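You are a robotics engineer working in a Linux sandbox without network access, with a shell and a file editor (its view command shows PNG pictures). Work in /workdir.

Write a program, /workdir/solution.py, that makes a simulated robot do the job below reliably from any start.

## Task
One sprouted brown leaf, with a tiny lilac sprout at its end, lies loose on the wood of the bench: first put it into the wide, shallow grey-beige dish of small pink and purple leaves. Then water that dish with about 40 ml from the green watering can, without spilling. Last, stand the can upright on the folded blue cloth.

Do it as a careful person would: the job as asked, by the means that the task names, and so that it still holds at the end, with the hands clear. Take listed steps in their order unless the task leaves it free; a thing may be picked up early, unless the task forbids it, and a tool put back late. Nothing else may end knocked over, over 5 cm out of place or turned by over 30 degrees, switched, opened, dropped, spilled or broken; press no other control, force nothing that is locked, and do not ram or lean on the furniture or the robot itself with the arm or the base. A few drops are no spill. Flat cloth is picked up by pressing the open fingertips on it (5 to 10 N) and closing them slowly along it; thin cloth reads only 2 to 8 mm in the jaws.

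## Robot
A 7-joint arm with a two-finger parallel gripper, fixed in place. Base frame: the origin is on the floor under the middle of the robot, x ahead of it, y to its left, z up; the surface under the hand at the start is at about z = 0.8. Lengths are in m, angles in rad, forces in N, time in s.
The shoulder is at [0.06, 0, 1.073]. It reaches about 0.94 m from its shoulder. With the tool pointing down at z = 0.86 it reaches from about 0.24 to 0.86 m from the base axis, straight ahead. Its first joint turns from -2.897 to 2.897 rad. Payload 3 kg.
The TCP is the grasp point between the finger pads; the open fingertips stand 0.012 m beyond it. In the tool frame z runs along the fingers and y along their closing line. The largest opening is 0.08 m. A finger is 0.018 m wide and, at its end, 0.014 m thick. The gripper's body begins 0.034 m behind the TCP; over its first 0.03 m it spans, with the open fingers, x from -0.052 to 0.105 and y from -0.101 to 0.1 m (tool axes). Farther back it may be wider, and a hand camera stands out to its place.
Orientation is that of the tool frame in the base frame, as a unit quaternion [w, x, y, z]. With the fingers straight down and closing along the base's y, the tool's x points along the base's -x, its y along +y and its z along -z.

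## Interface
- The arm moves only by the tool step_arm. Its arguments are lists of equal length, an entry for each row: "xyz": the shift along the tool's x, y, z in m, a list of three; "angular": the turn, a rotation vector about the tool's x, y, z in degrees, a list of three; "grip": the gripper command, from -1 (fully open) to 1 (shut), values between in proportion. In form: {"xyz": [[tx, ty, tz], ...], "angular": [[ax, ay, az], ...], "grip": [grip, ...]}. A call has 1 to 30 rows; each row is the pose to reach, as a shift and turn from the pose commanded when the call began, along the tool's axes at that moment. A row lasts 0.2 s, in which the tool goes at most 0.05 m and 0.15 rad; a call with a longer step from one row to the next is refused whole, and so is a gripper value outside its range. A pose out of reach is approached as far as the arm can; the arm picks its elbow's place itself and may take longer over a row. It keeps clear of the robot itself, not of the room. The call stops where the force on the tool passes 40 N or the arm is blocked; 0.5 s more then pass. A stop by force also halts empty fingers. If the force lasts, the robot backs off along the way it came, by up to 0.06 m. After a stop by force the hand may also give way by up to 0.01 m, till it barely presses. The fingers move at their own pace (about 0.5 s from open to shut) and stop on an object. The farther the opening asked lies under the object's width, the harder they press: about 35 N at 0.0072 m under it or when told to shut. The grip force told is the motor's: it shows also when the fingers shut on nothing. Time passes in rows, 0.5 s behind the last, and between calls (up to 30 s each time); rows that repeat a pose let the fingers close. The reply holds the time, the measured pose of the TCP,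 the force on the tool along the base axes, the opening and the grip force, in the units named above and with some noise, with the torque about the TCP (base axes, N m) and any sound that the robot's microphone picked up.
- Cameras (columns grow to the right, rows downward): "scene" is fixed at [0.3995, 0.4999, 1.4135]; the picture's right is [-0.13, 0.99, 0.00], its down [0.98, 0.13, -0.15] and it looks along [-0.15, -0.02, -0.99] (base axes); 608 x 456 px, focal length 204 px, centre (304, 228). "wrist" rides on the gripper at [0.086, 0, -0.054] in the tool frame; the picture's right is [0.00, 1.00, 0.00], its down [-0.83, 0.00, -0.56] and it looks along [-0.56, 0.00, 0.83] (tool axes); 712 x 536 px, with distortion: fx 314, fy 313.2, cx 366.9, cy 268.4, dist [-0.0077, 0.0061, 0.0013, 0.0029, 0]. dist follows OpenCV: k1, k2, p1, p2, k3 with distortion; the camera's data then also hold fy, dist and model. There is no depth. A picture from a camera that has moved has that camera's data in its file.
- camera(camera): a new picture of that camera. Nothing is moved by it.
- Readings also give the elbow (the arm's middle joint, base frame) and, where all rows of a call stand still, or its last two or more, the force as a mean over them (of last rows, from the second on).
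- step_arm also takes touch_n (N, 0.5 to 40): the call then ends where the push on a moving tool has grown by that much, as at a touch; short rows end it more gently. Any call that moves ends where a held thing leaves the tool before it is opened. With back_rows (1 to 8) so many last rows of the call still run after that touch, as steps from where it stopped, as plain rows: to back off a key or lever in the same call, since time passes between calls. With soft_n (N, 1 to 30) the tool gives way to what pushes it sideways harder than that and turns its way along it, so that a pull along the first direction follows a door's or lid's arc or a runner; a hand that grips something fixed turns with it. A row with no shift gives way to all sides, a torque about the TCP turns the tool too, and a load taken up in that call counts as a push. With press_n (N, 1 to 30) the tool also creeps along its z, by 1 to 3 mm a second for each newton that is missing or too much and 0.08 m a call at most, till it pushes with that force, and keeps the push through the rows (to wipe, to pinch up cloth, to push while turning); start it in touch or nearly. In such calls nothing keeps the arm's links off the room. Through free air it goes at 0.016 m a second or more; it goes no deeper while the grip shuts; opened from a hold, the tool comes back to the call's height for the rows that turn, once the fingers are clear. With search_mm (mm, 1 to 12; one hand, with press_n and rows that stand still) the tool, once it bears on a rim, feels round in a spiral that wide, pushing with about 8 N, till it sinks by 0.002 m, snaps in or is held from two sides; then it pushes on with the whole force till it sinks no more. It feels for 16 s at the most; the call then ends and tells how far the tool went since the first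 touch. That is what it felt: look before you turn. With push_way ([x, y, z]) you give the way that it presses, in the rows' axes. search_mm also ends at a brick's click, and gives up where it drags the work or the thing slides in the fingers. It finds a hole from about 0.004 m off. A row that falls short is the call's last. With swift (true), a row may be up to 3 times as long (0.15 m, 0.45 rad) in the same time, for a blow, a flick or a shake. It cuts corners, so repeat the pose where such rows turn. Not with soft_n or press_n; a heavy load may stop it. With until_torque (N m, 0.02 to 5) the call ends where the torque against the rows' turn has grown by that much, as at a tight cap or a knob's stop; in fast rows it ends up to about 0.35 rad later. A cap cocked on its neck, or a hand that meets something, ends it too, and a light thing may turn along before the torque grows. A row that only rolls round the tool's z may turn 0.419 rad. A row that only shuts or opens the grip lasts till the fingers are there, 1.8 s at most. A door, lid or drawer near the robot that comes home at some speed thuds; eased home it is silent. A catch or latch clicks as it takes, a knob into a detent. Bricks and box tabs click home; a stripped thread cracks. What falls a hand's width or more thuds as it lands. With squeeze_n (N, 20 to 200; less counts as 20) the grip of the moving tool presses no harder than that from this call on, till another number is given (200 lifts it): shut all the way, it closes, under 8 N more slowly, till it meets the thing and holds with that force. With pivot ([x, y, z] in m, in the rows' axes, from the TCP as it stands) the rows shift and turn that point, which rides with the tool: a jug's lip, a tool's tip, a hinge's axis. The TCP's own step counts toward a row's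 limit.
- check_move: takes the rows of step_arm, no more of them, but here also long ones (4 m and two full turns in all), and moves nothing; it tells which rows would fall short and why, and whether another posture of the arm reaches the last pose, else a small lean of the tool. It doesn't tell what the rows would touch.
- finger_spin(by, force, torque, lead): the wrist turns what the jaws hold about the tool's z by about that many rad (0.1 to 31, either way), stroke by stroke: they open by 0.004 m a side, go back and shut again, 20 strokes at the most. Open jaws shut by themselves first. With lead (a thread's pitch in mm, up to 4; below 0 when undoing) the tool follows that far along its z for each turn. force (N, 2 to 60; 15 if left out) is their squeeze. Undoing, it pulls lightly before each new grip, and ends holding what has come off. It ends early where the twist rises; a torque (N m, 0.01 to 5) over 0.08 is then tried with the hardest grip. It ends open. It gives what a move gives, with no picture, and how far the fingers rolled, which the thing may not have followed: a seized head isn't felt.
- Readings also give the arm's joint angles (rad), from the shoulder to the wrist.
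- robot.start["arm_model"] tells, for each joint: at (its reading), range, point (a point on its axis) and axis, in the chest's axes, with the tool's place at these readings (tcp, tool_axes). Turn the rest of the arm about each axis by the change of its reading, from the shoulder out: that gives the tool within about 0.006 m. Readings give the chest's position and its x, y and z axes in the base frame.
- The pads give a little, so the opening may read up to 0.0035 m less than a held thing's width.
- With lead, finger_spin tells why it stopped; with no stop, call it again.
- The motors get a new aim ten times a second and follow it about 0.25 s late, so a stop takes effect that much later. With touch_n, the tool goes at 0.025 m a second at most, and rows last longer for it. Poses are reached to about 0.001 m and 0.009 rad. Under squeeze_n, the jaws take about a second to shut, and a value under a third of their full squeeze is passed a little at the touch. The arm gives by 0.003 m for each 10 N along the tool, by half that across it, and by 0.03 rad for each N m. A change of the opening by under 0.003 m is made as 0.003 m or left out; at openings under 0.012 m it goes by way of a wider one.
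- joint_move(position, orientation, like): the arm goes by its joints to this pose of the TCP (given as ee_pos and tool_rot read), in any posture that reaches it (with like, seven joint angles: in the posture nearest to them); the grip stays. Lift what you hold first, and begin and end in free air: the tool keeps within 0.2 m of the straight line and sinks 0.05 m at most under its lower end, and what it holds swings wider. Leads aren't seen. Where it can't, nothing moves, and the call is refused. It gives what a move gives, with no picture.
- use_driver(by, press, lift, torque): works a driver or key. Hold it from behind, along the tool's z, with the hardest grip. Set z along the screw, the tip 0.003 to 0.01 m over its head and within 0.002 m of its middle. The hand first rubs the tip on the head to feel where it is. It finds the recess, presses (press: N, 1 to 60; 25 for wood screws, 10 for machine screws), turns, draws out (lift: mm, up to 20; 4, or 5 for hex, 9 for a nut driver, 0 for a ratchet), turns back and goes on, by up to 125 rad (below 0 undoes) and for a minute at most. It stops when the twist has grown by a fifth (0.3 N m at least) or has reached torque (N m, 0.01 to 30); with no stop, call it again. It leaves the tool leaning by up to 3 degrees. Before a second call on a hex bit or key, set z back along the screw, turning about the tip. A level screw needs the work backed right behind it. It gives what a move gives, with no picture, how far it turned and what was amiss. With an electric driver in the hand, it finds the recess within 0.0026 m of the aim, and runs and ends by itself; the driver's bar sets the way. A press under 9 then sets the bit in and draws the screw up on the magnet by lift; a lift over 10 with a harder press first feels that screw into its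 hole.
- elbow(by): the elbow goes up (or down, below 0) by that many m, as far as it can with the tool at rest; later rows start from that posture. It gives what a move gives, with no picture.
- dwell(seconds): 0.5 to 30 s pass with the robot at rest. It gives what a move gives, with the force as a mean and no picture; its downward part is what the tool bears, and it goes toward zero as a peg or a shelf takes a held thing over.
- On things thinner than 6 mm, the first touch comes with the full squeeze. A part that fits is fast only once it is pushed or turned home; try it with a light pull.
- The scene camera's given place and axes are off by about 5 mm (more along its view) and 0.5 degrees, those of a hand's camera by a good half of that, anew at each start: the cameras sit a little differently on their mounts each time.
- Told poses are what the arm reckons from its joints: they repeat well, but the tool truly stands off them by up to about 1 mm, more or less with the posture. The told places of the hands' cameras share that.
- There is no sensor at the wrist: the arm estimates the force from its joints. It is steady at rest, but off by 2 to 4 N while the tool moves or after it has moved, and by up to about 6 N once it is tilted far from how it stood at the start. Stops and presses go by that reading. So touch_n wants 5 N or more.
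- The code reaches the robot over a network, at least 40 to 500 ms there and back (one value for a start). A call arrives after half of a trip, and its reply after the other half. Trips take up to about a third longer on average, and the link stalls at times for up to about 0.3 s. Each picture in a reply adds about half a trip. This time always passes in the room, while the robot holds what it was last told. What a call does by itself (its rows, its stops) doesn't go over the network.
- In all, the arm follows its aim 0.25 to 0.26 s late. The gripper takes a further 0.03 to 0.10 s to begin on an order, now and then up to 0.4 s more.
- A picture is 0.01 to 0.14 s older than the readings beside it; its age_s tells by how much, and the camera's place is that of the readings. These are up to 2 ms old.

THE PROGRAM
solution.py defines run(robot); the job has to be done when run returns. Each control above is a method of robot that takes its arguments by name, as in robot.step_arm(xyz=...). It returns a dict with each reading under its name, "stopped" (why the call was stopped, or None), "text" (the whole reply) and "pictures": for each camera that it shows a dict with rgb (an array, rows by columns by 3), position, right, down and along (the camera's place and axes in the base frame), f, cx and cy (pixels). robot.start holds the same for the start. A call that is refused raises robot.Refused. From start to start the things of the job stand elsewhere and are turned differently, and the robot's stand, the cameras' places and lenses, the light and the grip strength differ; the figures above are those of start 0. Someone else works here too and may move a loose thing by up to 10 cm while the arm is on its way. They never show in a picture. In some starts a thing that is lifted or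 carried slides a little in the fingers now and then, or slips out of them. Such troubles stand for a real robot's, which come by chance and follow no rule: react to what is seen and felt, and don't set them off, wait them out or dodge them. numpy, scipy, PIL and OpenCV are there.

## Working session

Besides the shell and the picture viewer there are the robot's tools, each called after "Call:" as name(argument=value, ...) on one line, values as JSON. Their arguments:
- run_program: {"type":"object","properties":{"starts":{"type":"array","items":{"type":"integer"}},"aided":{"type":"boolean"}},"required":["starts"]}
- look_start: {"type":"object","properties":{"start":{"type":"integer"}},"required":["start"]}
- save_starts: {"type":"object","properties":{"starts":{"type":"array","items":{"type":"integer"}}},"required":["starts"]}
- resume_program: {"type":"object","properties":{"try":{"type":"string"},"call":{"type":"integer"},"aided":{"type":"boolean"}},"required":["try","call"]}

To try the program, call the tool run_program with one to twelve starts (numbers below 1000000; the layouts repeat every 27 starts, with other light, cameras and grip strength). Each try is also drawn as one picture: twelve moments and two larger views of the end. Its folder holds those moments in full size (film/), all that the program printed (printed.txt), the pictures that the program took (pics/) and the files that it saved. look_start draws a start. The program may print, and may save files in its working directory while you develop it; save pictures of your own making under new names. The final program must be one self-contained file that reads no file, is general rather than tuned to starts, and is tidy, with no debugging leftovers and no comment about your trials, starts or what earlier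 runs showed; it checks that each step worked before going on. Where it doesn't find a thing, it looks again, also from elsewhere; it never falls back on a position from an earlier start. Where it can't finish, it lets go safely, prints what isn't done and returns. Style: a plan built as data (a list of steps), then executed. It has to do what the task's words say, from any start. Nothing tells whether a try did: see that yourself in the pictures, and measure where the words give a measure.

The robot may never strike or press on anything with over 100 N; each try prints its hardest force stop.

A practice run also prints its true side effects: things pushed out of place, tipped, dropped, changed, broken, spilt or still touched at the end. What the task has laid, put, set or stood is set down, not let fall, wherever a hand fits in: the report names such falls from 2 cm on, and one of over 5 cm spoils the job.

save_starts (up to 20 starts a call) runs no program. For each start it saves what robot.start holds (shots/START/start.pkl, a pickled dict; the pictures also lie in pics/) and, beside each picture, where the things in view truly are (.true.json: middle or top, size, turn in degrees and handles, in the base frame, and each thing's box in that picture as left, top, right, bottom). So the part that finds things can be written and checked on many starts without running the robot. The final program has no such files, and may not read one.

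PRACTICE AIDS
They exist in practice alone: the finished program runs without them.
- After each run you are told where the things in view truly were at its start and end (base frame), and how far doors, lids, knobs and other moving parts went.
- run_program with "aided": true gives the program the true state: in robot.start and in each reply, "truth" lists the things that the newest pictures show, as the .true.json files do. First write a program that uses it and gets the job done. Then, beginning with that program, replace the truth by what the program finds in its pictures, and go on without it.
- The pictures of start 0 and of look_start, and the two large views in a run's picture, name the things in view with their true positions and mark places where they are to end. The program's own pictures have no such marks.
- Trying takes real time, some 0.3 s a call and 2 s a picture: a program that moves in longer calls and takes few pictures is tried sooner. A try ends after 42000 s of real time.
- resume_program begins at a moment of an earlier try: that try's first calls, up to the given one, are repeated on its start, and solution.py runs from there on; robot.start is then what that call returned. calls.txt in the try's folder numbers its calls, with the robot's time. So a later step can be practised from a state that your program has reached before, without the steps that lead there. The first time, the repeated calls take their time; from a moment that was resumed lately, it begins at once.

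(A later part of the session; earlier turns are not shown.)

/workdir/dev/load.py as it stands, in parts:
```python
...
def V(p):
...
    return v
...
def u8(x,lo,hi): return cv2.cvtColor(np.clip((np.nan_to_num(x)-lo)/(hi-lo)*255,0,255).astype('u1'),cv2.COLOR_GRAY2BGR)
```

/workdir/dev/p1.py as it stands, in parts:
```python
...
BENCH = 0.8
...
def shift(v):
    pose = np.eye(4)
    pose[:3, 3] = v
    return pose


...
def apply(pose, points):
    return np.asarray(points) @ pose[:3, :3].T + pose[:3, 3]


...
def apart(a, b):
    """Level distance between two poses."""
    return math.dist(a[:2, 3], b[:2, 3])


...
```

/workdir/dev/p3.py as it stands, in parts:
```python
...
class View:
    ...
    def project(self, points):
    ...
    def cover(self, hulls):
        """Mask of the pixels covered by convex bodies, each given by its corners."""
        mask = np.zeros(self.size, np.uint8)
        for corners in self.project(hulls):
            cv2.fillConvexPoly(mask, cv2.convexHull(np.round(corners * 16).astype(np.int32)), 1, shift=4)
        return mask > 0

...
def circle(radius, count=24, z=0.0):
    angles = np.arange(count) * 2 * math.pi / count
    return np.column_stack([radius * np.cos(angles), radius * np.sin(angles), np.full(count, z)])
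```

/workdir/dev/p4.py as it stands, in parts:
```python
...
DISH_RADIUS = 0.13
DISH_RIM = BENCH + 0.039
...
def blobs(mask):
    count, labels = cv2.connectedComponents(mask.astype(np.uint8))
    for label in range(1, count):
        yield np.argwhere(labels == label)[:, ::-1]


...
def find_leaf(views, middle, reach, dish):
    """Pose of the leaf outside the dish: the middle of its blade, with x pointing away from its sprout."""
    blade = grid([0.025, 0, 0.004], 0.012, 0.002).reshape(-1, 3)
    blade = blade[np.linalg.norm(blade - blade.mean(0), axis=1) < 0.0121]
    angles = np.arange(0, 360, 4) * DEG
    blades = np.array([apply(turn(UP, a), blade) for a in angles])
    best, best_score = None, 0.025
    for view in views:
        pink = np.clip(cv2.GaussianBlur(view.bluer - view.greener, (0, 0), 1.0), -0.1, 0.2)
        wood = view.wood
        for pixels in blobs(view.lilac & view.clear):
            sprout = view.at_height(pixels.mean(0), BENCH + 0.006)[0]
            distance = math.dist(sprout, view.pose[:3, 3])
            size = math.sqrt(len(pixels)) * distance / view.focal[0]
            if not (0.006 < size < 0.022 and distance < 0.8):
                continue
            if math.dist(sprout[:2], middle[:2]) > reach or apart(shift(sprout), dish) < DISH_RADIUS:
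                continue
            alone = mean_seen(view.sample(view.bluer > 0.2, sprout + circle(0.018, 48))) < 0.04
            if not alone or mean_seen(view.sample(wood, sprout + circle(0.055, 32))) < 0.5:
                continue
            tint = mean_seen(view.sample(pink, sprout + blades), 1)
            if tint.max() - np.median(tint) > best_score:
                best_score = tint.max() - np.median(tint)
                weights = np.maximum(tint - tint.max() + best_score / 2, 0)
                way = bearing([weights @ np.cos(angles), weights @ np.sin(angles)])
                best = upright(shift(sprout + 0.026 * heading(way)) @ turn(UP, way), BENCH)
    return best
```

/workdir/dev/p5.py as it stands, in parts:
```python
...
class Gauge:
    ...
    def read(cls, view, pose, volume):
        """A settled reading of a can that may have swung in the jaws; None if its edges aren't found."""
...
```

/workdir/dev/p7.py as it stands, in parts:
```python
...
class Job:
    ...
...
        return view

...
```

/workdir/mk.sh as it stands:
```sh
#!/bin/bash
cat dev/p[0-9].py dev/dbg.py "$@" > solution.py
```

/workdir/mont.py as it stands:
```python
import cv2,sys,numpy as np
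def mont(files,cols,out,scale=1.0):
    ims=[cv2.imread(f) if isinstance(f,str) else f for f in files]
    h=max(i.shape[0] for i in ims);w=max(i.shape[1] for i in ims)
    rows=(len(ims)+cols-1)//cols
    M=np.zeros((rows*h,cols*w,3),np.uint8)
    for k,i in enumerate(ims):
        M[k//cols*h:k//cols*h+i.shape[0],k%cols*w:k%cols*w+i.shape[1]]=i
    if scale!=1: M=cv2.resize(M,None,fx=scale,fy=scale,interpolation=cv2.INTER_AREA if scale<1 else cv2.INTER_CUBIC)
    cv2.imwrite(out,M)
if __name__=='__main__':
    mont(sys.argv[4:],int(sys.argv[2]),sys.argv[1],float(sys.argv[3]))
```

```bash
        posts += [(self.places[name][:2, 3], radius, top) for name, radius, top in
                  (("dish", DISH_RADIUS, DISH_RIM), ("cloth", 0.11, CLOTH_TOP)) if name in self.places]
        things = [(np.linalg.norm(points[..., :2] - middle, axis=-1) - radius, top) for middle, radius, top in posts]
        total = 0
        for side, top in things + [(self.bare_around(points), self.TALL)]:
            gaps = outside(np.stack([side, points[..., 2] - top], -1)).min(2)
            total += np.maximum(0.035 - gaps, 0).sum(1)
        if grip is None and "can" in self.places:
            skin = apply(self.places["can"], self.CAN_POINTS.reshape(-1, 3))
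            skin = np.einsum("nji,nkj->nki", tools[:, :3, :3], skin - tools[:, None, :3, 3])[:, :, None]
            gaps = outside(np.maximum(self.HAND[:, 0] - skin, skin - self.HAND[:, 1])).min(1)
            total += 10 * np.maximum(0.02 - gaps, 0).sum(1)
        return total

    def rate(self, paths, grip, q=None):
        """Costs of tool paths (n x k poses), by crowding and by the joints' room; over 100 out of reach."""
        paths = np.asarray(paths)
        q = self.arm.model.postures(paths[:, 0]) if q is None else q
        margins = self.arm.model.margins(paths, q)
        crowding = self.crowding(paths.reshape(-1, 4, 4), grip).reshape(paths.shape[:2])
        return (20 * (crowding.max(1) + crowding.mean(1)) + 0.1 * np.linalg.norm(q - self.arm.joints, axis=-1)
                + 4 * np.maximum(0.3 - margins, 0) + 100 * (margins < 0.1) + 100 * (margins < 0))

    def ranked(self, paths, costs, grip):
        """Indices of the paths that are in reach, the best first."""
        rates = self.rate(paths, grip) + costs
        self.last = np.sort(rates)[:3]
        return [k for k in np.argsort(rates) if rates[k] < 100]

    def best(self, paths, costs, grip):
        for k in self.ranked(paths, costs, grip):
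            return k
        raise Trouble("the place is out of reach")

    def polar(self, pose):
        """Bearing, distance and height of a tool pose about the robot, then its yaw and its lean."""
        out = pose[:3, 3] - self.foot
        *_, z, w = Rotation.from_matrix((pose @ inverse(DOWN))[:3, :3]).as_quat()
        yaw = 2 * math.atan2(z, w)
        lean = rotvec(turn(UP, -yaw) @ pose @ inverse(DOWN))
        return np.array([bearing(out), math.hypot(*out[:2]), out[2], yaw, *lean[:2]])

    def from_polar(self, way, distance, height, yaw, *lean):
        place = self.foot + distance * heading(way) + height * UP
        return shift(place) @ turn(UP, yaw) @ nudge([0, 0, 0, *lean, 0]) @ DOWN

    def route(self, goal, grip):
        """Tool poses on the best way round the robot to a goal. A held can stays upright on it."""
        a, b = self.polar(self.arm.aim), self.polar(goal)
        roll = self.arm.model.postures(goal[None])[0, 6] - self.arm.joints[6]
        yaw = a[3] + b[0] - a[0] - roll
        b[3] = yaw + wrap(b[3] - yaw)
        ways = [[a, b]]
        for rise, distance in product((0, 0.06, 0.13), (1.0, 0.65, 0.5)):
            over = [np.r_[p[:2], max(a[2], b[2]) + rise, p[3:]] for p in (a, b)]
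            near = [np.r_[p[0], min(p[1], distance), p[2:]] for p in over]
            ways += [[a, *near, b], [a, over[0], *near, over[1], b]]
        paths, lengths = [], []
        for corners in map(np.array, ways):
            legs = np.linalg.norm(np.diff(corners, axis=0) * [0.6, 1, 1, 0.2, 0.2, 0.2], axis=1) + 1e-6
            along = make_interp_spline(np.r_[0, np.cumsum(legs)], corners, k=1)
            paths.append([self.from_polar(*p) for p in along(np.linspace(0, legs.sum(), 31)[1:])])
            lengths.append(legs.sum())
        rates = self.rate(paths, grip, self.arm.joints) + np.array(lengths)
        self.last = rates.argmin(), rates.min(), lengths[rates.argmin()]
        return paths[rates.argmin()]

    def free_spots(self):
        """Places on the bare wood between the things that were found on the bench."""
        known = np.array(self.on_bench)
        middle = (known.min(0) + known.max(0)) / 2
        spots = grid([*middle, BENCH], 0.4, 0.05).reshape(-1, 3)
        return spots[(Delaunay(known).find_simplex(spots[:, :2]) >= 0) & (self.bare_around(spots) > 0.07)]


def outside(excess):
    """Distance to a box, from how far a point stands out of it along each axis; below 0 within."""
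    return np.linalg.norm(np.maximum(excess, 0), axis=-1) + np.minimum(excess.max(-1), 0)

E
sed -i 's/^from dataclasses import dataclass/from dataclasses import dataclass\nfrom itertools import product/' dev/p1.py
cat > dev/p7.py <<'E'

# ---------------------------------------------------------------------- the job

DOSE = 40.0
HOVER = shift([0, 0, -0.075])
CAMERA = shift([0.086, 0, -0.054]) @ axes([-0.56, 0, 0.83], -X_AXIS)
SURVEY = [(0.386, 0.416, (80, 45, 10, -25, -60)), (0.55, 0.35, (97, 62, 27, -8, -43, -78))]
WIDTHS = {"leaf": (0.008, 0.055), "can": (0.010, 0.024)}


def raised(pose, height):
    return shift(height * UP) @ pose


def tips_at(height, pitch):
    """Pose of a tool that points down, pitched about its closing line, with its tips at a height."""
    below = 0.012 * math.cos(pitch) + 0.009 * abs(math.sin(pitch))
    return shift((height + below) * UP) @ turn(Y_AXIS, -pitch) @ DOWN


def handle_grip(point, pitch, lean=0.0, yaw=math.pi):
    """The tool's pose in the can's frame. With this yaw the camera looks into the can from the spout's side."""
    return shift(point) @ turn(Y_AXIS, -pitch) @ turn(X_AXIS, lean) @ turn(UP, yaw) @ DOWN @ shift(0.002 * UP)


def options(make, cost, *values):
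    """What `make` gives for each mix of the values, and the cost of each."""
    mixes = list(product(*values))
    return np.array([make(*mix) for mix in mixes]), np.array([cost(*mix) for mix in mixes], float)


LEAF_GRIPS = options(lambda yaw, pitch: turn(UP, yaw * DEG) @ tips_at(0.003, pitch * DEG),
                     lambda yaw, pitch: abs((yaw + 90) % 180 - 90) / 30 + abs(pitch) / 20,
                     range(0, 360, 15), (0, -15, 15, -30, 30))
POURING_GRIPS = options(lambda pitch: handle_grip(Can.HOLD, pitch * DEG),
                        lambda pitch: abs(pitch - 15) / 10, (15, 20, 25))
CARRYING_GRIPS = options(lambda pitch, lean, yaw: handle_grip(Can.BALANCE, pitch * DEG, lean * DEG, yaw),
                         lambda pitch, lean, yaw: abs(pitch) / 50 + abs(lean) / 6,
                         range(-50, 51, 10), range(-30, 31, 5), (0, math.pi))


class Job:
    def __init__(self, robot):
        self.arm = Arm(robot)
        self.room = Room(self.arm)
        self.places = self.room.places
        self.held = None
        self.grip = None      # the tool's pose in the frame of the held can
        self.hang = None      # the can's pose in the tool's frame, where the gauge can see it
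        self.volume = 400.0
        self.full = None

    # Moving and looking

    def travel(self, goal):
        pace = dict(speed=0.15, spin=0.5) if self.held == "can" else {}
        self.arm.move(self.room.route(goal, self.grip), **pace)
        self.check_hold()

    def view(self):
        picture = self.arm.robot.camera(camera="wrist")["pictures"]["wrist"]
        view = View(picture, self.arm.pose, self.arm.width)
        if self.held == "can":
            view.clear &= ~grown(Can.mask(view, self.arm.pose @ inverse(self.grip)), 8)
        self.room.add(view)
        return view

    def find(self, name, views, middle, reach):
        """Tells whether the thing is seen within reach of a point, and notes its place."""
        if name == "leaf":
            place = find_leaf(views, middle, reach, self.places["dish"]) if "dish" in self.places else None
        else:
            place = {"dish": find_dish, "can": find_can, "cloth": find_cloth}[name](views, middle, reach)
        if place is not None:
            self.room.note(name, place)
        return place is not None

    def survey(self, *names):
        """Looks over the bench till the places of these things are known."""
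        def missing():
            return [name for name in names if name not in self.places]

        def promise(way):
            known = [self.arm.pose, *self.places.values()]
            return sum(abs(way * DEG - bearing(pose[:3, 3] - self.room.foot)) for pose in known)

        if not missing():
            return
        if self.held == "can":
            self.park_can()
        for distance, height, ways in SURVEY:
            views, ways = [], list(ways)
            while ways:
                way = min(ways, key=promise)
                ways.remove(way)
                self.travel(self.room.from_polar(way * DEG, distance, height, way * DEG, 0, 0))
                views.append(self.view())
                for name in missing():
                    self.find(name, views, self.room.foot, 1.05)
                if not missing():
                    return
        raise Trouble(f"no {' and no '.join(missing())} is to be seen")

    def vantages(self, name):
        """Tool poses that give a good view of a thing, and the cost of each."""
        place = self.places[name]
        if self.held == "can":
            spot = shift([*place[:2, 3], BENCH + 0.13])
            return options(lambda way, side: spot @ turn(UP, way * DEG) @ shift([0.04, side, 0]) @ self.grip,
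                           lambda way, side: 0, range(0, 360, 15), (-0.23, 0.23))
        target = apply(place, [0.04, 0, 0.1] if name == "can" else [0, 0, 0])
        out = bearing(target - self.room.foot)

        def look(side, dip):
            way = heading(out + side * DEG)
            along = way * math.cos(dip * DEG) - UP * math.sin(dip * DEG)
            return shift(target - 0.36 * along) @ axes(along, UP) @ inverse(CAMERA)

        return options(look, lambda side, dip: abs(side) / 100 + abs(dip - 60) / 30, (0, -35, 35), (42, 55, 68))

    def look_at(self, name):
        """Finds a thing anew from nearby, as it may have been moved; from other sides too if need be."""
        poses, costs = self.vantages(name)
        tried = []
        for pose in poses[self.room.ranked(poses[:, None], costs, self.grip)]:
            if len(tried) < 3 and all(gap(pose, other)[0] > 0.1 for other in tried):
                tried.append(pose)
                self.travel(pose)
                if self.hang is not None:
                    self.gauge()
                if self.find(name, [self.view()], self.places[name][:3, 3], 0.16):
                    return
        del self.places[name]
        raise Trouble(f"the {name} isn't where it was")

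    # Taking and letting go

    def grips_in_reach(self, name, grips, costs):
        poses = self.places[name] @ grips
        paths = np.stack([poses @ HOVER, poses, raised(poses, 0.04)], 1)
        return grips[self.room.ranked(paths, costs, None)]

    def sight(self, name):
        """Tells whether the thing under the hand still lies as it was noted, and notes how it lies."""
        place, views = self.places[name], [self.view()]
        if name == "leaf":
            seen = find_leaf(views, place[:3, 3], 0.16, self.places["dish"])
        else:
            seen = Can.fit(views, place)
        if seen is None:
            self.look_at(name)
            return False
        self.room.note(name, seen)
        distance, angle = gap(place, seen)
        return distance < 0.012 and angle < (0.35 if name == "leaf" else 0.07)

    def take(self, name, choices, squeeze):
        """Grips a thing in the best of the grips that are in reach, and lifts it."""
        for _ in range(5):
            grips = self.grips_in_reach(name, *choices)
            if not len(grips):
                raise Trouble(f"the {name} is out of reach")
            self.travel(self.places[name] @ grips[0] @ HOVER)
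            if self.sight(name):
                break
        else:
            raise Trouble(f"the {name} isn't seen clearly")
        goal = self.places[name] @ grips[0]
        self.arm.move([goal @ shift([0, 0, -0.04]), goal], speed=0.05, touch_n=12)
        self.arm.jaws(0, rows=6, squeeze_n=squeeze)
        self.held, self.grip = name, grips[0] if name == "can" else None
        self.check_hold()
        self.arm.move([raised(self.arm.aim, 0.04)], speed=0.05)
        self.check_hold()

    def holding(self):
        return self.held is not None and WIDTHS[self.held][0] < self.arm.width < WIDTHS[self.held][1]

    def check_hold(self):
        if self.held and not self.holding():
            raise Trouble(f"the {self.held} isn't in the fingers")

    def let_go(self, opening=Arm.OPENING):
        """Opens the fingers and draws them clear."""
        self.arm.jaws(opening, rows=4)
        self.held = self.grip = self.hang = None
        self.arm.follow([self.arm.aim @ HOVER], speed=0.08)
        if opening < Arm.OPENING:
            self.arm.jaws(Arm.OPENING)

    def recover(self):
        """After a trouble: keeps what is still held, with the can upright, or else frees the hand."""
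        if self.holding():
            if self.held == "can":
                self.tip(-tilt_of(self.arm.pose @ inverse(self.grip)))
            return
        if self.held in self.places:
            under = self.arm.pose if self.grip is None else self.arm.pose @ inverse(self.grip)
            self.places[self.held] = upright(under, self.places[self.held][2, 3])
        self.let_go()

    def put_away(self):
        """Sets down whatever is still held."""
        if self.held == "can":
            self.park_can()
        elif self.held == "leaf":
            home = self.places["leaf"] @ self.grips_in_reach("leaf", *LEAF_GRIPS)[0]
            self.travel(home @ HOVER)
            self.arm.follow([raised(home, 0.003)], speed=0.03, touch_n=6)
            self.let_go()

    # The leaf

    def pick_leaf(self):
        if self.held != "leaf":
            self.take("leaf", LEAF_GRIPS, squeeze=20)

    def lay_leaf(self):
        self.look_at("dish")
        dish = self.places["dish"]
        out = upright(dish, 0) @ turn(UP, bearing(dish[:3, 3] - self.room.foot))
        goals, costs = options(
            lambda short, pitch, yaw: (out @ shift([-short, 0, 0]) @ tips_at(DISH_LEAVES + 0.003, pitch * DEG)
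                                       @ turn(UP, yaw)),
            lambda short, pitch, yaw: 20 * short + pitch / 30,
            (0, 0.02, 0.04, 0.06), (0, 7, 14, 21, 28), (0, math.pi))
        goal = goals[self.room.best(np.stack([goals @ HOVER, goals], 1), costs, None)]
        self.travel(goal @ HOVER)
        before = self.view()
        self.arm.follow([goal], speed=0.03, touch_n=8)
        if gap(self.arm.pose, goal)[0] > 0.015 and self.holding():
            raise Trouble("the leaf didn't get down into the dish")
        self.let_go(self.arm.width + 0.014)
        after = self.view()

    # The can

    def take_can(self):
        """Takes the can so that the gauge sees into it; stands it nearer first if that grip is out of reach."""
        if self.hang is not None:
            return
        if self.held == "can":
            self.park_can()
        self.look_at("can")
        if not len(self.grips_in_reach("can", *POURING_GRIPS)):
            self.take("can", CARRYING_GRIPS, squeeze=20)
            self.park_can()
        self.take("can", POURING_GRIPS, squeeze=200)
        self.hang = inverse(self.grip)
        self.gauge()

    def gauge(self):
        """Notes how the can hangs and how full it is. Gives its tilt, and whether the water was seen."""
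        for _ in range(3):
            reading = Gauge.read(self.view(), self.arm.pose @ self.hang, self.volume)
            if reading is not None:
                break
            self.arm.rest(1.0)
        else:
            self.hang = None
            raise Trouble("the can doesn't hang as it should")
        self.hang = inverse(self.arm.pose) @ reading.pose
        self.grip = handle_grip(Can.HOLD, math.atan2(self.hang[2, 0], -self.hang[2, 2]))
        self.volume = reading.volume or self.volume
        return tilt_of(reading.pose), reading.volume is not None

    def tip(self, angle, point=Can.HOLD):
        """Tips the can's spout down by an angle, about a point of the can."""
        can = self.arm.aim @ inverse(self.grip)
        self.arm.move([can @ about(point, turn(Y_AXIS, angle)) @ self.grip], spin=0.2)

    def water_left(self):
        """Millilitres in the can at rest, as a mean of several readings."""
        volumes = []
        for _ in range(4):
            self.arm.rest(0.8)
            if self.gauge()[1]:
                volumes.append(self.volume)
        if len(volumes) < 3:
            self.hang = None
            raise Trouble("the water in the can isn't seen")
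        return np.median(volumes)

    def bring_can_to_dish(self):
        self.look_at("dish")
        dish = self.places["dish"]
        out = upright(dish, BENCH + 0.25) @ turn(UP, bearing(dish[:3, 3] - self.room.foot))
        handles, costs = options(lambda way, short: out @ turn(UP, way * DEG) @ shift([-0.172 - short, 0, 0]),
                                 lambda way, short: abs(way) / 60 + 15 * short,
                                 range(-50, 31, 10), (0.01, 0.025, 0.04, 0.055))
        paths = np.stack([handles @ turn(Y_AXIS, tilt * DEG) @ shift(-Can.HOLD) @ self.grip
                          for tilt in (0, 20, 42)], 1)
        self.travel(paths[self.room.best(paths, costs, self.grip), 0])

    def tip_to_brink(self):
        """Tips the can till the water stands just under the spout's lip, and measures it there."""
        for _ in range(12):
            self.arm.rest(1.0)
            short = -self.gauge()[0] + Water.onset(self.volume) - 2.5 * DEG
            if short < 0.7 * DEG:
                self.volume = self.water_left()
                self.full = self.full or self.volume
                return
            self.tip(min(short, 10 * DEG))
        self.hang = None
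        raise Trouble("the can doesn't tip with the hand")

    def pour(self):
        """Tips on in small steps, each time till the flow ends, and back once the dose is out."""
        goal, volumes = self.full - DOSE, [self.volume] * 3
        for _ in range(120):
            tilt, seen = self.gauge()
            volumes.append(self.volume)
            if self.volume < goal + 2.5 or not seen or tilt > Water.onset(max(goal, 5)) + 3 * DEG:
                break
            if len(volumes) >= 3 and volumes[-3] - volumes[-1] < 1.2:
                step = np.clip((self.volume - goal) / 45, 0.15, 0.7) * DEG
                self.tip(max(step, Water.onset(self.volume) - 2 * DEG - tilt))
                volumes = []
            self.arm.rest(0.7)
        self.tip(-4 * DEG)
        poured = self.full - self.water_left()
        self.tip(-self.gauge()[0])
        if poured < 0.85 * DOSE:
            raise Trouble(f"only {poured:.0f} ml are poured")
        print(f"Poured {poured:.0f} ml.")

    def set_down(self, goals, costs):
        """Stands the can at the best of these poses, by touch, and lets go."""
        tools = goals @ self.grip
        goal = goals[self.room.best(np.stack([raised(tools, 0.05), tools, tools @ HOVER], 1), costs, self.grip)]
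        self.travel(raised(goal, 0.05) @ self.grip)
        if self.hang is not None:
            self.gauge()
        self.arm.move([raised(goal, 0.028) @ self.grip], speed=0.05, spin=0.2)
        for _ in range(4):
            height = (self.arm.aim @ inverse(self.grip))[2, 3] - goal[2, 3]
            self.arm.follow([raised(self.arm.aim, -height - 0.008)], speed=0.012, touch_n=7)
            self.check_hold()
            tilt = 0 if self.hang is None else self.gauge()[0]
            if abs(tilt) > 2.5 * DEG:
                self.tip(-tilt, point=np.sign(tilt) * Can.BODY[0, 1] * X_AXIS)
            elif (self.arm.pose @ inverse(self.grip))[2, 3] < goal[2, 3] + 0.012:
                self.room.note("can", upright(self.arm.pose @ inverse(self.grip), goal[2, 3]))
                self.let_go()
                return
        raise Trouble("the can doesn't get down onto its place")

    def park_can(self):
        """Stands the can on bare wood, where it can be taken for pouring."""
        spots, here = self.room.free_spots(), self.arm.pose @ inverse(self.grip)
        if not len(spots):
            spots = self.places["can"][None, :3, 3]
        goals, costs = options(lambda spot, way: shift(spot) @ turn(UP, way * DEG),
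                               lambda spot, way: (3 * math.dist(spot, spots.mean(0))
                                                  + 0.1 * abs(wrap(way * DEG - bearing(here[:3, 0])))),
                               spots, range(0, 360, 30))
        tools = goals @ POURING_GRIPS[0][0]
        self.set_down(goals, costs + self.room.rate(np.stack([tools, tools @ HOVER], 1), POURING_GRIPS[0][0]))

    def stand_can(self):
        self.look_at("cloth")
        self.set_down(*options(lambda way: self.places["cloth"] @ turn(UP, way * DEG) @ shift([-0.008, 0, 0]),
                               lambda way: 0, range(0, 360, 10)))

    def check_can(self):
        self.look_at("can")
        self.look_at("cloth")
        if apart(self.places["can"], self.places["cloth"]) > 0.035:
            raise Trouble("the can doesn't stand in the middle of the cloth")


# --------------------------------------------------------------------- the plan

@dataclass(frozen=True)
class Step:
    aim: str
    things: tuple
    actions: tuple
    tries: int = 5


PLAN = [
    Step("put the leaf into the dish", ("dish", "leaf", "can", "cloth"),
         (Job.pick_leaf, Job.lay_leaf)),
    Step("water the dish", ("dish", "can"),
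         (Job.take_can, Job.bring_can_to_dish, Job.tip_to_brink, Job.pour)),
    Step("stand the can on the cloth", ("can", "cloth"),
         (Job.take_can, Job.stand_can, Job.check_can)),
]


def attempt(robot, *actions):
    """Runs the actions in turn. Tells whether all of them worked."""
    try:
        for action in actions:
            action()
    except (Trouble, robot.Refused) as trouble:
        print(f"Trouble: {trouble}.")
        return False
    return True


def carry_out(robot, job, step):
    for _ in range(step.tries):
        if attempt(robot, partial(job.survey, *step.things), *(partial(action, job) for action in step.actions)):
            return True
        attempt(robot, job.recover)
    return False


def run(robot):
    job = Job(robot)
    for number, step in enumerate(PLAN):
        if not carry_out(robot, job, step):
            attempt(robot, job.put_away)
            print("Not done: " + "; ".join(left.aim for left in PLAN[number:]) + ".")
            return
    print("Done.")
E
sed -i 's/^from itertools import product/from functools import partial\nfrom itertools import product/' dev/p1.py
cp dev/dbg.py dev/old_dbg.py
cat > dev/dbg.py <<'E'

import pickle,time
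REC={'pics':[],'log':[]}
def thing(tr,name):
    for t in tr or []:
        if t['name']==name: return t
def can_pose(t,z=0.8):
    return shift([t['centre'][0],t['centre'][1],z])@turn(UP,math.radians(t['yaw'])+math.pi)@shift([-0.049,0,0])
NAMES={'can':'watering can','leaf':'sprouted brown leaf','dish':'leaf dish','cloth':'folded cleaning cloth'}
E
cat > dev/trace.py <<'E'

LOG=open('log.txt','w'); STACK=[]; JOB=[]
np.set_printoptions(precision=3,suppress=True,linewidth=200)
def log(*a): print('%6.1f'%JOB[0].arm.reading['clock'],' '*len(STACK),*a,file=LOG,flush=True)
def ps(P): return 'None' if P is None else '(%.3f %.3f %.3f h%.0f)'%(*P[:3,3],bearing(P[:3,0])/DEG)
def wrapm(cls,name,after=None,enter=False):
    f=getattr(cls,name)
    def g(self,*a,**k):
        if enter: log('>',name,*[x for x in a if isinstance(x,str)])
        STACK.append(name)
        try: r=f(self,*a,**k)
        except Trouble as e:
            if not hasattr(e,'told'): e.told=1; log('!!',name,e)
            raise
        finally: STACK.pop()
        if after: after(self,r,*a,**k)
        return r
    setattr(cls,name,g)
def err(name,P):
    t=thing(REC['pics'][-1].get('truth'),NAMES[name])
    if not t or P is None: return ''
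    T=can_pose(t) if name=='can' else shift(t['centre'])@turn(UP,t['yaw']*DEG)
    return 'err %s %.0f'%(np.round(apply(inverse(T),P[:3,3])[:2]*1000),wrap(bearing(P[:3,0])-bearing(T[:3,0]))/DEG)
for n in 'survey look_at take let_go recover put_away pick_leaf lay_leaf take_can bring_can_to_dish tip_to_brink pour set_down park_can stand_can check_can check_leaf'.split():
    if hasattr(Job,n): wrapm(Job,n,enter=True)
wrapm(Job,'find',lambda s,r,name,*a: log('find',name,r and ps(s.places[name]),r and err(name,s.places[name]),'share %.2f'%Can.share if name=='can' and r else ''))
wrapm(Job,'sight',lambda s,r,name: log('sight',name,r,ps(s.places[name]),err(name,s.places[name]),'share %.2f'%Can.share if name=='can' else ''))
wrapm(Job,'gauge',lambda s,r: log('gauge tilt %.1f V %.1f %s pitch %.1f off %s Fz %s'%(r[0]/DEG,s.volume,'' if r[1] else 'UNSEEN',math.atan2(s.hang[2,0],-s.hang[2,2])/DEG,np.round((inverse(s.hang)[:3,3]-s.grip[:3,3])*1000),s.arm.reading.get('mean force',[0,0,None])[2])))
wrapm(Job,'tip',lambda s,r,a,**k: log('tip %.2f'%(a/DEG),k or ''))
wrapm(Job,'travel',lambda s,r,g: log('travel',np.round(s.room.polar(g)/[DEG,.01,.01,DEG,DEG,DEG]),'route %d cost %.2f len %.2f'%s.room.last,'q',np.round(s.arm.joints,2)))
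wrapm(Room,'ranked',lambda s,r,p,*a: log('ranked',len(r),'of',len(p),r[:1] and int(r[0]),np.round(s.last,2)))
wrapm(Arm,'send',lambda s,r,p,**k: (not r or k) and log('send',r,k,'z %.4f aim %.4f'%(s.pose[2,3],p[-1][2,3]),'w',s.width,s.reading['gripper_force'],'F',s.reading['ft_force'],s.reading['stopped'] or '',[x for x in s.reading if 'reach' in x or 'sound' in x or 'hear' in x] or ''))
_run=run; _init=Job.__init__
def init(self,robot):
    _init(self,robot); JOB.append(self); cam=robot.camera
    def camera(**k):
        res=cam(**k); p=dict(res['pictures'][k['camera']]); A=self.arm
        p.update(truth=res.get('truth'),tag='/'.join(STACK),pose=A.pose,aim=A.aim,reading={k:v for k,v in A.reading.items() if k not in('pictures','truth')},grip=self.grip,hang=self.hang,volume=self.volume,places=dict(self.places))
        p['n']=len(REC['pics']); p['rgb']=cv2.imencode('.png',np.asarray(p['rgb']))[1] if 'pour' not in STACK else None
        REC['pics'].append(p); return res
    robot.camera=camera
Job.__init__=init
def run(robot):
    try: _run(robot)
    finally:
        REC['bare']=JOB[0].room.bare; pickle.dump(REC,open('rec.pkl','wb'))
E
cat > dev/load.py <<'E'
import glob,sys,time
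for f in sorted(glob.glob('dev/p[0-9].py')): exec(compile(open(f).read(),f,'exec'))
exec(open('dev/dbg.py').read())
sys.path.insert(0,'.')
from mont import mont
def RGB(p): return p['rgb'] if p['rgb'].ndim==3 else cv2.imdecode(p['rgb'],1)
def V(p):
    p=dict(p,rgb=RGB(p)); v=View(p,p['pose'],p['reading']['gripper_width']); v.tag=p['tag']; v.truth=p['truth']; v.raw=p['rgb']; v.tool=p['pose']
    if p.get('grip') is not None: v.clear&=~grown(Can.mask(v,p['pose']@inverse(p['grip'])),8)
    return v
DS=[0,1,2,3,4,5,6,7,8,9,11,12]
def ds(s,run='007'): return pickle.load(open(f'runs/{run}_start{s}/rec.pkl','rb'))
def u8(x,lo,hi): return cv2.cvtColor(np.clip((np.nan_to_num(x)-lo)/(hi-lo)*255,0,255).astype('u1'),cv2.COLOR_GRAY2BGR)
E
cat > dev/t1.py <<'E'
exec(open('dev/load.py').read())
np.set_printoptions(precision=0,suppress=True)
F=np.array([0.06,0,0.8])
for s in DS:
    d=ds(s); vs=[V(p) for p in d['pics']]; S=d['seen']; sv=[v for v in vs if v.tag=='survey']; o=[str(s)]
    T={n:shift(S[m]['centre']) for n,m in NAMES.items()}; T['can']=can_pose(S['watering can'])
    e=lambda P,n:'-' if P is None else '%.0f'%(apart(P,T[n])*1000)
    for n,f in (('dish',find_dish),('can',find_can),('cloth',find_cloth),('leaf',lambda *a:find_leaf(*a,T['dish']))):
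        o.append(n+' '+' '.join(e(f([v],F,1.05),n) for v in sv)+' all '+e(f(sv,F,1.05),n)+' near '+' '.join(e(f([v],T[n][:3,3]*[1,1,0]+[0.03,0.03,0.8],0.16),n) for v in vs if v.tag==n))
    print(' | '.join(o))
E
python3 dev/t1.py; ./mk.sh dev/trace.py; df -h /workdir | tail -1
```

```text
0 | dish 8 - - all 6 near 6 | can - 1 - all 3 near 5 2 | cloth 7 - - all 7 near  | leaf 7 2 - all 2 near 2 6
1 | dish 10 11 - all 9 near 8 | can 9 11 7 all 9 near 3 3 | cloth 6 - - all 6 near  | leaf 9 10 - all 9 near 8 7
2 | dish 10 - - all 10 near 4 | can 1 3 2 all 3 near 3 3 | cloth - 7 9 all 9 near  | leaf 10 10 - all 10 near 6 5
3 | dish 2 8 - all 4 near 3 | can 3 5 - all 4 near 4 6 | cloth 9 2 10 all 10 near  | leaf 348 5 - all 348 near 4 4
4 | dish 4 - - all 4 near 6 | can 3 3 2 all 2 near 2 2 | cloth 5 3 - all 3 near  | leaf 3 3 - all 3 near 3 3
5 | dish 6 - - all 6 near 4 | can 5 4 4 all 4 near 4 - | cloth 1 3 7 all 7 near  | leaf 6 7 - all 6 near 6 6
6 | dish 4 5 - all 5 near 4 | can - 1 1 all 1 near 0 1 | cloth 3 3 - all 3 near  | leaf 341 7 - all 341 near 5 6
7 | dish 6 - - all 8 near 4 | can - 5 - all 1 near 1 2 | cloth 2 4 - all 4 near  | leaf 6 10 - all 6 near 7 7
8 | dish 4 - - all 3 near 4 | can - - - all 3 near 3 4 | cloth 5 3 - all 3 near  | leaf 8 8 - all 8 near 7 6
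9 | dish 13 13 - all 13 near 10 | can 10 14 - all 13 near 3 6 | cloth 10 10 - all 10 near  | leaf 12 15 - all 15 near 11 10
11 | dish - - 6 13 all 9 near 7 | can - 4 4 - all 4 near 6 3 | cloth - - - 4 all 4 near  | leaf - 7 4 5 all 5 near 5 3
12 | dish 4 - - all 5 near 6 | can 0 3 11 all 2 near 3 3 | cloth 5 - - all 5 near  | leaf 6 3 - all 6 near 3 5
/dev/vda        252G  3.1G   79G   4% /
```

```bash
cd /workdir && cat > dev/t5.py <<'E'
exec(open('dev/load.py').read())
F=np.array([0.06,0,0.8]); ims=[]
for s in (3,6):
    d=ds(s); vs=[V(p) for p in d['pics']]; S=d['seen']; v=vs[0] if s==3 else [v for v in vs if v.tag=='survey'][0]
    D=shift(S['leaf dish']['centre']); P=find_leaf([v],F,1.05,D); print(P[:3,3],D[:3,3],apart(P,D))
    im=v.raw[...,::-1].copy(); cv2.circle(im,tuple(v.project(P[:3,3]).astype(int)),14,(0,0,255),1); ims+= [im,u8(v.wood,0,1)]
mont(ims,2,'v/a.png',0.9)
E
python3 dev/t5.py
```

```text
[0.29773641 0.86480148 0.8       ] [0.194 0.825 0.819] 0.11110985273716972
[0.35121429 0.86673575 0.8       ] [0.244 0.825 0.819] 0.11505118956782909
```

View /workdir/v/a.png

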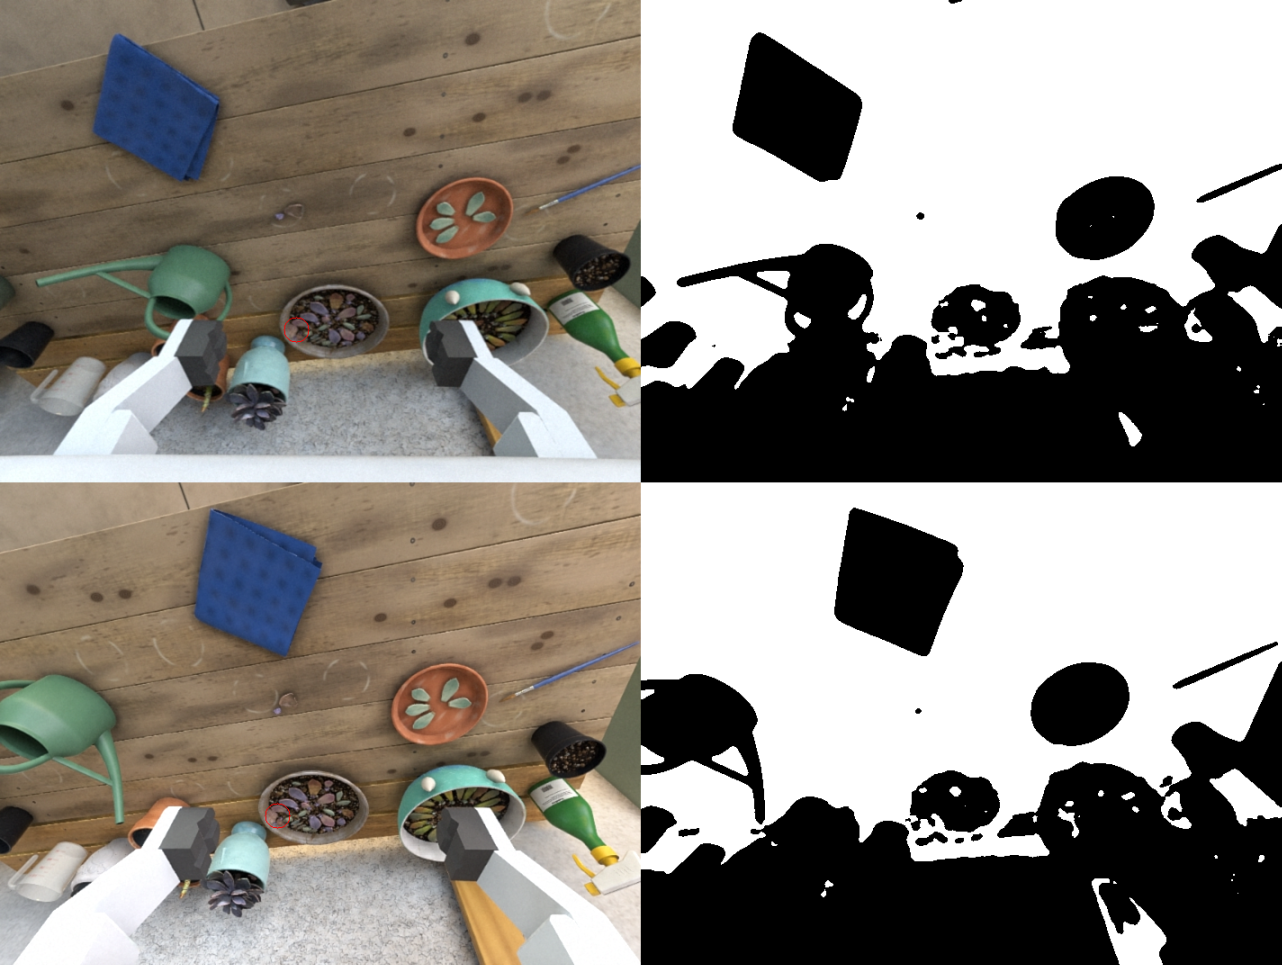

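```bash
cd /workdir && python3 - <<'E'
s=open('dev/p4.py').read()
s=s.replace('''        for pixels in blobs(view.lilac & view.clear):
''','''        in_dish = view.cover([apply(dish, circle(DISH_RADIUS + 0.005, z=DISH_RIM - BENCH))])
        for pixels in blobs(view.lilac & view.clear & ~in_dish):
''')
s=s.replace('''            if not (0.006 < size < 0.022 and distance < 0.8):
                continue
            if math.dist(sprout[:2], middle[:2]) > reach or apart(shift(sprout), dish) < DISH_RADIUS:
                continue
''','''            if not (0.006 < size < 0.022 and distance < 0.8 and math.dist(sprout[:2], middle[:2]) < reach):
                continue
''')
open('dev/p4.py','w').write(s)
E
sed -i "s/T\['can'\]=can_pose(S\['watering can'\])/T['can']=can_pose(S['watering can']); T['dish'][2,3]=0.8/" dev/t1.py; python3 dev/t1.py | sed 's/.*| leaf/leaf/'; ./mk.sh dev/trace.py
```

```text
leaf 7 2 - all 2 near 2 6
leaf 9 10 - all 9 near 8 7
leaf 10 10 - all 10 near 6 5
leaf 3 5 - all 3 near 4 4
leaf 3 3 - all 3 near 3 3
leaf 6 7 - all 6 near 6 6
leaf 5 7 - all 7 near 5 6
leaf 6 10 - all 6 near 7 7
leaf 8 8 - all 8 near 7 6
leaf 12 15 - all 15 near 11 10
leaf - 7 4 5 all 5 near 5 3
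leaf 6 3 - all 6 near 3 5
```

Call:
run_program(starts=[3], aided=true)

```text
start 3: the program ran to its end; ended at 81 s after 33 calls; force stops 0; side effects: dish leaf broken; sprouted brown leaf was let fall 4 cm into its place; picture: runs/010_start3/film.png
truly, at the start (base frame, m): sprouted brown leaf middle [0.227, 0.524, 0.809], turned 52.0 degrees; leaf dish middle [0.194, 0.825, 0.819], turned 0.0 degrees; watering can middle [0.49, 0.584, 0.894], turned 141.0 degrees; folded cleaning cloth middle [0.386, 0.328, 0.81], turned -134.0 degrees; bare green leaf middle [0.215, 0.738, 0.821], turned 0.0 degrees; callused leaf middle [-0.061, 0.567, 0.809], turned 0.0 degrees; sprouted shrivelled leaf middle [0.177, 0.758, 0.823], turned 0.0 degrees; sprouted pink leaf middle [0.146, 0.754, 0.824], turned 0.0 degrees; callused leaf middle [-0.053, 0.596, 0.81], turned 0.0 degrees; bare shrivelled leaf middle [0.263, 0.765, 0.82], turned 3.0 degrees; sprouted purple leaf middle [0.218, 0.776, 0.823], turned 0.0 degrees; callused leaf middle [-0.066, 0.624, 0.808], turned 0.0 degrees; wide clay saucer middle [-0.09, 0.595, 0.811], turned 0.0 degrees
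truly, at the end (base frame, m): sprouted brown leaf middle [0.243, 0.548, 0.808], turned 30.0 degrees; leaf dish middle [0.194, 0.825, 0.819], turned 0.0 degrees; watering can middle [0.49, 0.584, 0.894], turned 141.0 degrees; folded cleaning cloth middle [0.386, 0.328, 0.81], turned -134.0 degrees; bare green leaf middle [0.215, 0.738, 0.821], turned 0.0 degrees; sprouted shrivelled leaf middle [0.177, 0.758, 0.823], turned 0.0 degrees; bare shrivelled leaf middle [0.263, 0.765, 0.82], turned 3.0 degrees; sprouted pink leaf middle [0.146, 0.754, 0.824], turned 0.0 degrees; sprouted purple leaf middle [0.218, 0.776, 0.823], turned 0.0 degrees; sprouted purple leaf middle [0.247, 0.802, 0.823], turned 0.0 degrees; sprouted pink leaf middle [0.164, 0.798, 0.824], turned 0.0 degrees; bare green leaf middle [0.127, 0.794, 0.821], turned 0.0 degrees; sprouted pink leaf middle [0.208, 0.816, 0.824], turned 0.0 degrees; sprouted pink leaf middle [0.272, 0.816, 0.823], turned 0.0 degrees; callused leaf middle [-0.061, 0.567, 0.809], turned 0.0 degrees; callused leaf middle [-0.053, 0.596, 0.81], turned 0.0 degrees
Trouble: the leaf isn't in the fingers.
Trouble: the leaf isn't in the fingers.
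Trouble: the leaf isn't in the fingers.
Trouble: the leaf isn't in the fingers.
Trouble: the leaf isn't in the fingers.
Not done: put the leaf into the dish; water the dish; stand the can on the cloth.
```

```bash
cd /workdir && cat runs/010_start3/log.txt; ls runs/010_start3/pics; python3 mont.py v/a.png 3 0.8 $(ls runs/010_start3/pics/*wrist.png | head -7 | tail -6)
```

```text
   0.0  > survey dish leaf can cloth
   3.9   travel [80. 39. 42. 80.  0.  0.] route 0 cost 0.32 len 0.32 q [ 1.5  -0.55 -0.08  2.24 -0.04  1.45  0.05]
   3.9   find dish (0.194 0.823 0.800 h0) err [ 0. -2.] 0 
   3.9   find leaf (0.223 0.523 0.800 h-160) err [-3.  2.] 148 
   3.9   find can (0.451 0.618 0.800 h-40) err [-2.  2.] -1 share 0.86
   3.9   find cloth (0.379 0.334 0.820 h0) err [ 1. -9.] 134 
   3.9  > take leaf
   3.9   ranked 89 of 120 60 [0.15 0.26 0.63]
   8.4   travel [73. 55.  9. 20.  0.  0.] route 0 cost 0.43 len 0.43 q [ 1.38  0.27 -0.11  2.23  0.05  0.64  0.89]
   8.4   sight leaf True (0.224 0.519 0.800 h-164) err [-6. -1.] 144 
  12.9   send True {'touch_n': 12} z 0.8153 aim 0.8150 w 0.0799 0.0 F [0.4, 0.7, 1.3]  
  17.2   send False {'squeeze_n': 20} z 0.8197 aim 0.8150 w 0.005 17.7 F [0.1, 0.7, 3.4] stopped in row 6: the held thing left the tool; the commanded pose is now the measured one 
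  17.2   !! take the leaf isn't in the fingers
  17.2  > recover
  17.2   > let_go
  22.5  > survey dish leaf can cloth
  22.5  > take leaf
  22.5   ranked 88 of 120 60 [0.03 0.43 0.53]
  24.0   travel [72. 54.  9. 16.  0.  0.] route 0 cost 0.01 len 0.01 q [ 1.37  0.27 -0.1   2.23  0.04  0.64  0.97]
  24.0   sight leaf True (0.229 0.519 0.800 h-160) err [-6.  0.] 141 
  28.4   send True {'touch_n': 12} z 0.8128 aim 0.8150 w 0.0796 0.1 F [1.3, 0.0, 1.2]  
  31.7   send False {'squeeze_n': 20} z 0.8184 aim 0.8150 w 0.0076 11.4 F [2.1, -1.5, 9.5] stopped in row 3: the held thing left the tool; the commanded pose is now the measured one 
  31.7   !! take the leaf isn't in the fingers
  31.7  > recover
  31.7   > let_go
  37.1  > survey dish leaf can cloth
  37.1  > take leaf
  37.1   ranked 89 of 120 60 [0.04 0.33 0.53]
  38.5   travel [72. 55.  9. 20.  0.  0.] route 0 cost 0.00 len 0.00 q [ 1.33  0.28 -0.07  2.23  0.02  0.64  0.89]
  38.5   sight leaf True (0.231 0.517 0.800 h-154) err [-6.  2.] 139 
  42.9   send True {'touch_n': 12} z 0.8126 aim 0.8150 w 0.0792 0.0 F [0.5, -3.1, 8.0]  
  46.0   send False {'squeeze_n': 20} z 0.8176 aim 0.8150 w 0.0079 22.3 F [-1.8, -1.5, 13.7] stopped in row 3: the held thing left the tool; the commanded pose is now the measured one 
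  46.0   !! take the leaf isn't in the fingers
  46.0  > recover
  46.0   > let_go
  51.4  > survey dish leaf can cloth
  51.4  > take leaf
  51.4   ranked 89 of 120 60 [0.01 0.31 0.53]
  52.8   travel [72. 54.  9. 27.  0.  0.] route 0 cost 0.00 len 0.00 q [ 1.28  0.27 -0.03  2.25  0.01  0.62  0.78]
  52.8   sight leaf True (0.235 0.513 0.800 h-145) err [-6.  3.] 137 
  57.2   send True {'touch_n': 12} z 0.8125 aim 0.8150 w 0.0796 0.1 F [0.3, -1.0, 4.8]  
  60.7   send False {'squeeze_n': 20} z 0.8196 aim 0.8150 w 0.0058 19.5 F [-0.3, -1.3, 8.4] stopped in row 3: the held thing left the tool; the commanded pose is now the measured one 
  60.7   !! take the leaf isn't in the fingers
  60.7  > recover
  60.7   > let_go
  65.6  > survey dish leaf can cloth
  65.6  > take leaf
  65.6   ranked 88 of 120 60 [0.   0.32 0.57]
  67.0   travel [71. 54.  9. 35.  0.  0.] route 0 cost 0.01 len 0.01 q [ 1.23  0.27  0.01  2.25 -0.01  0.63  0.65]
  67.0   sight leaf True (0.241 0.509 0.800 h-141) err [-3.  6.] 128 
  71.4   send True {'touch_n': 12} z 0.8122 aim 0.8150 w 0.0796 0.1 F [0.4, -2.3, 3.9]  
  74.2   send False {'squeeze_n': 20} z 0.8123 aim 0.8150 w 0.009 0.0 F [0.3, 1.1, 0.5] stopped in row 1: the held thing left the tool; the commanded pose is now the measured one 
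  76.7   !! take the leaf isn't in the fingers
  76.7  > recover
  76.7   > let_go
  81.2  > put_away
000_scene.json
000_scene.png
000_wrist.json
000_wrist.png
002_wrist.json
002_wrist.png
005_wrist.json
005_wrist.png
013_wrist.json
013_wrist.png
021_wrist.json
021_wrist.png
029_wrist.json
029_wrist.png
037_wrist.json
037_wrist.png
```

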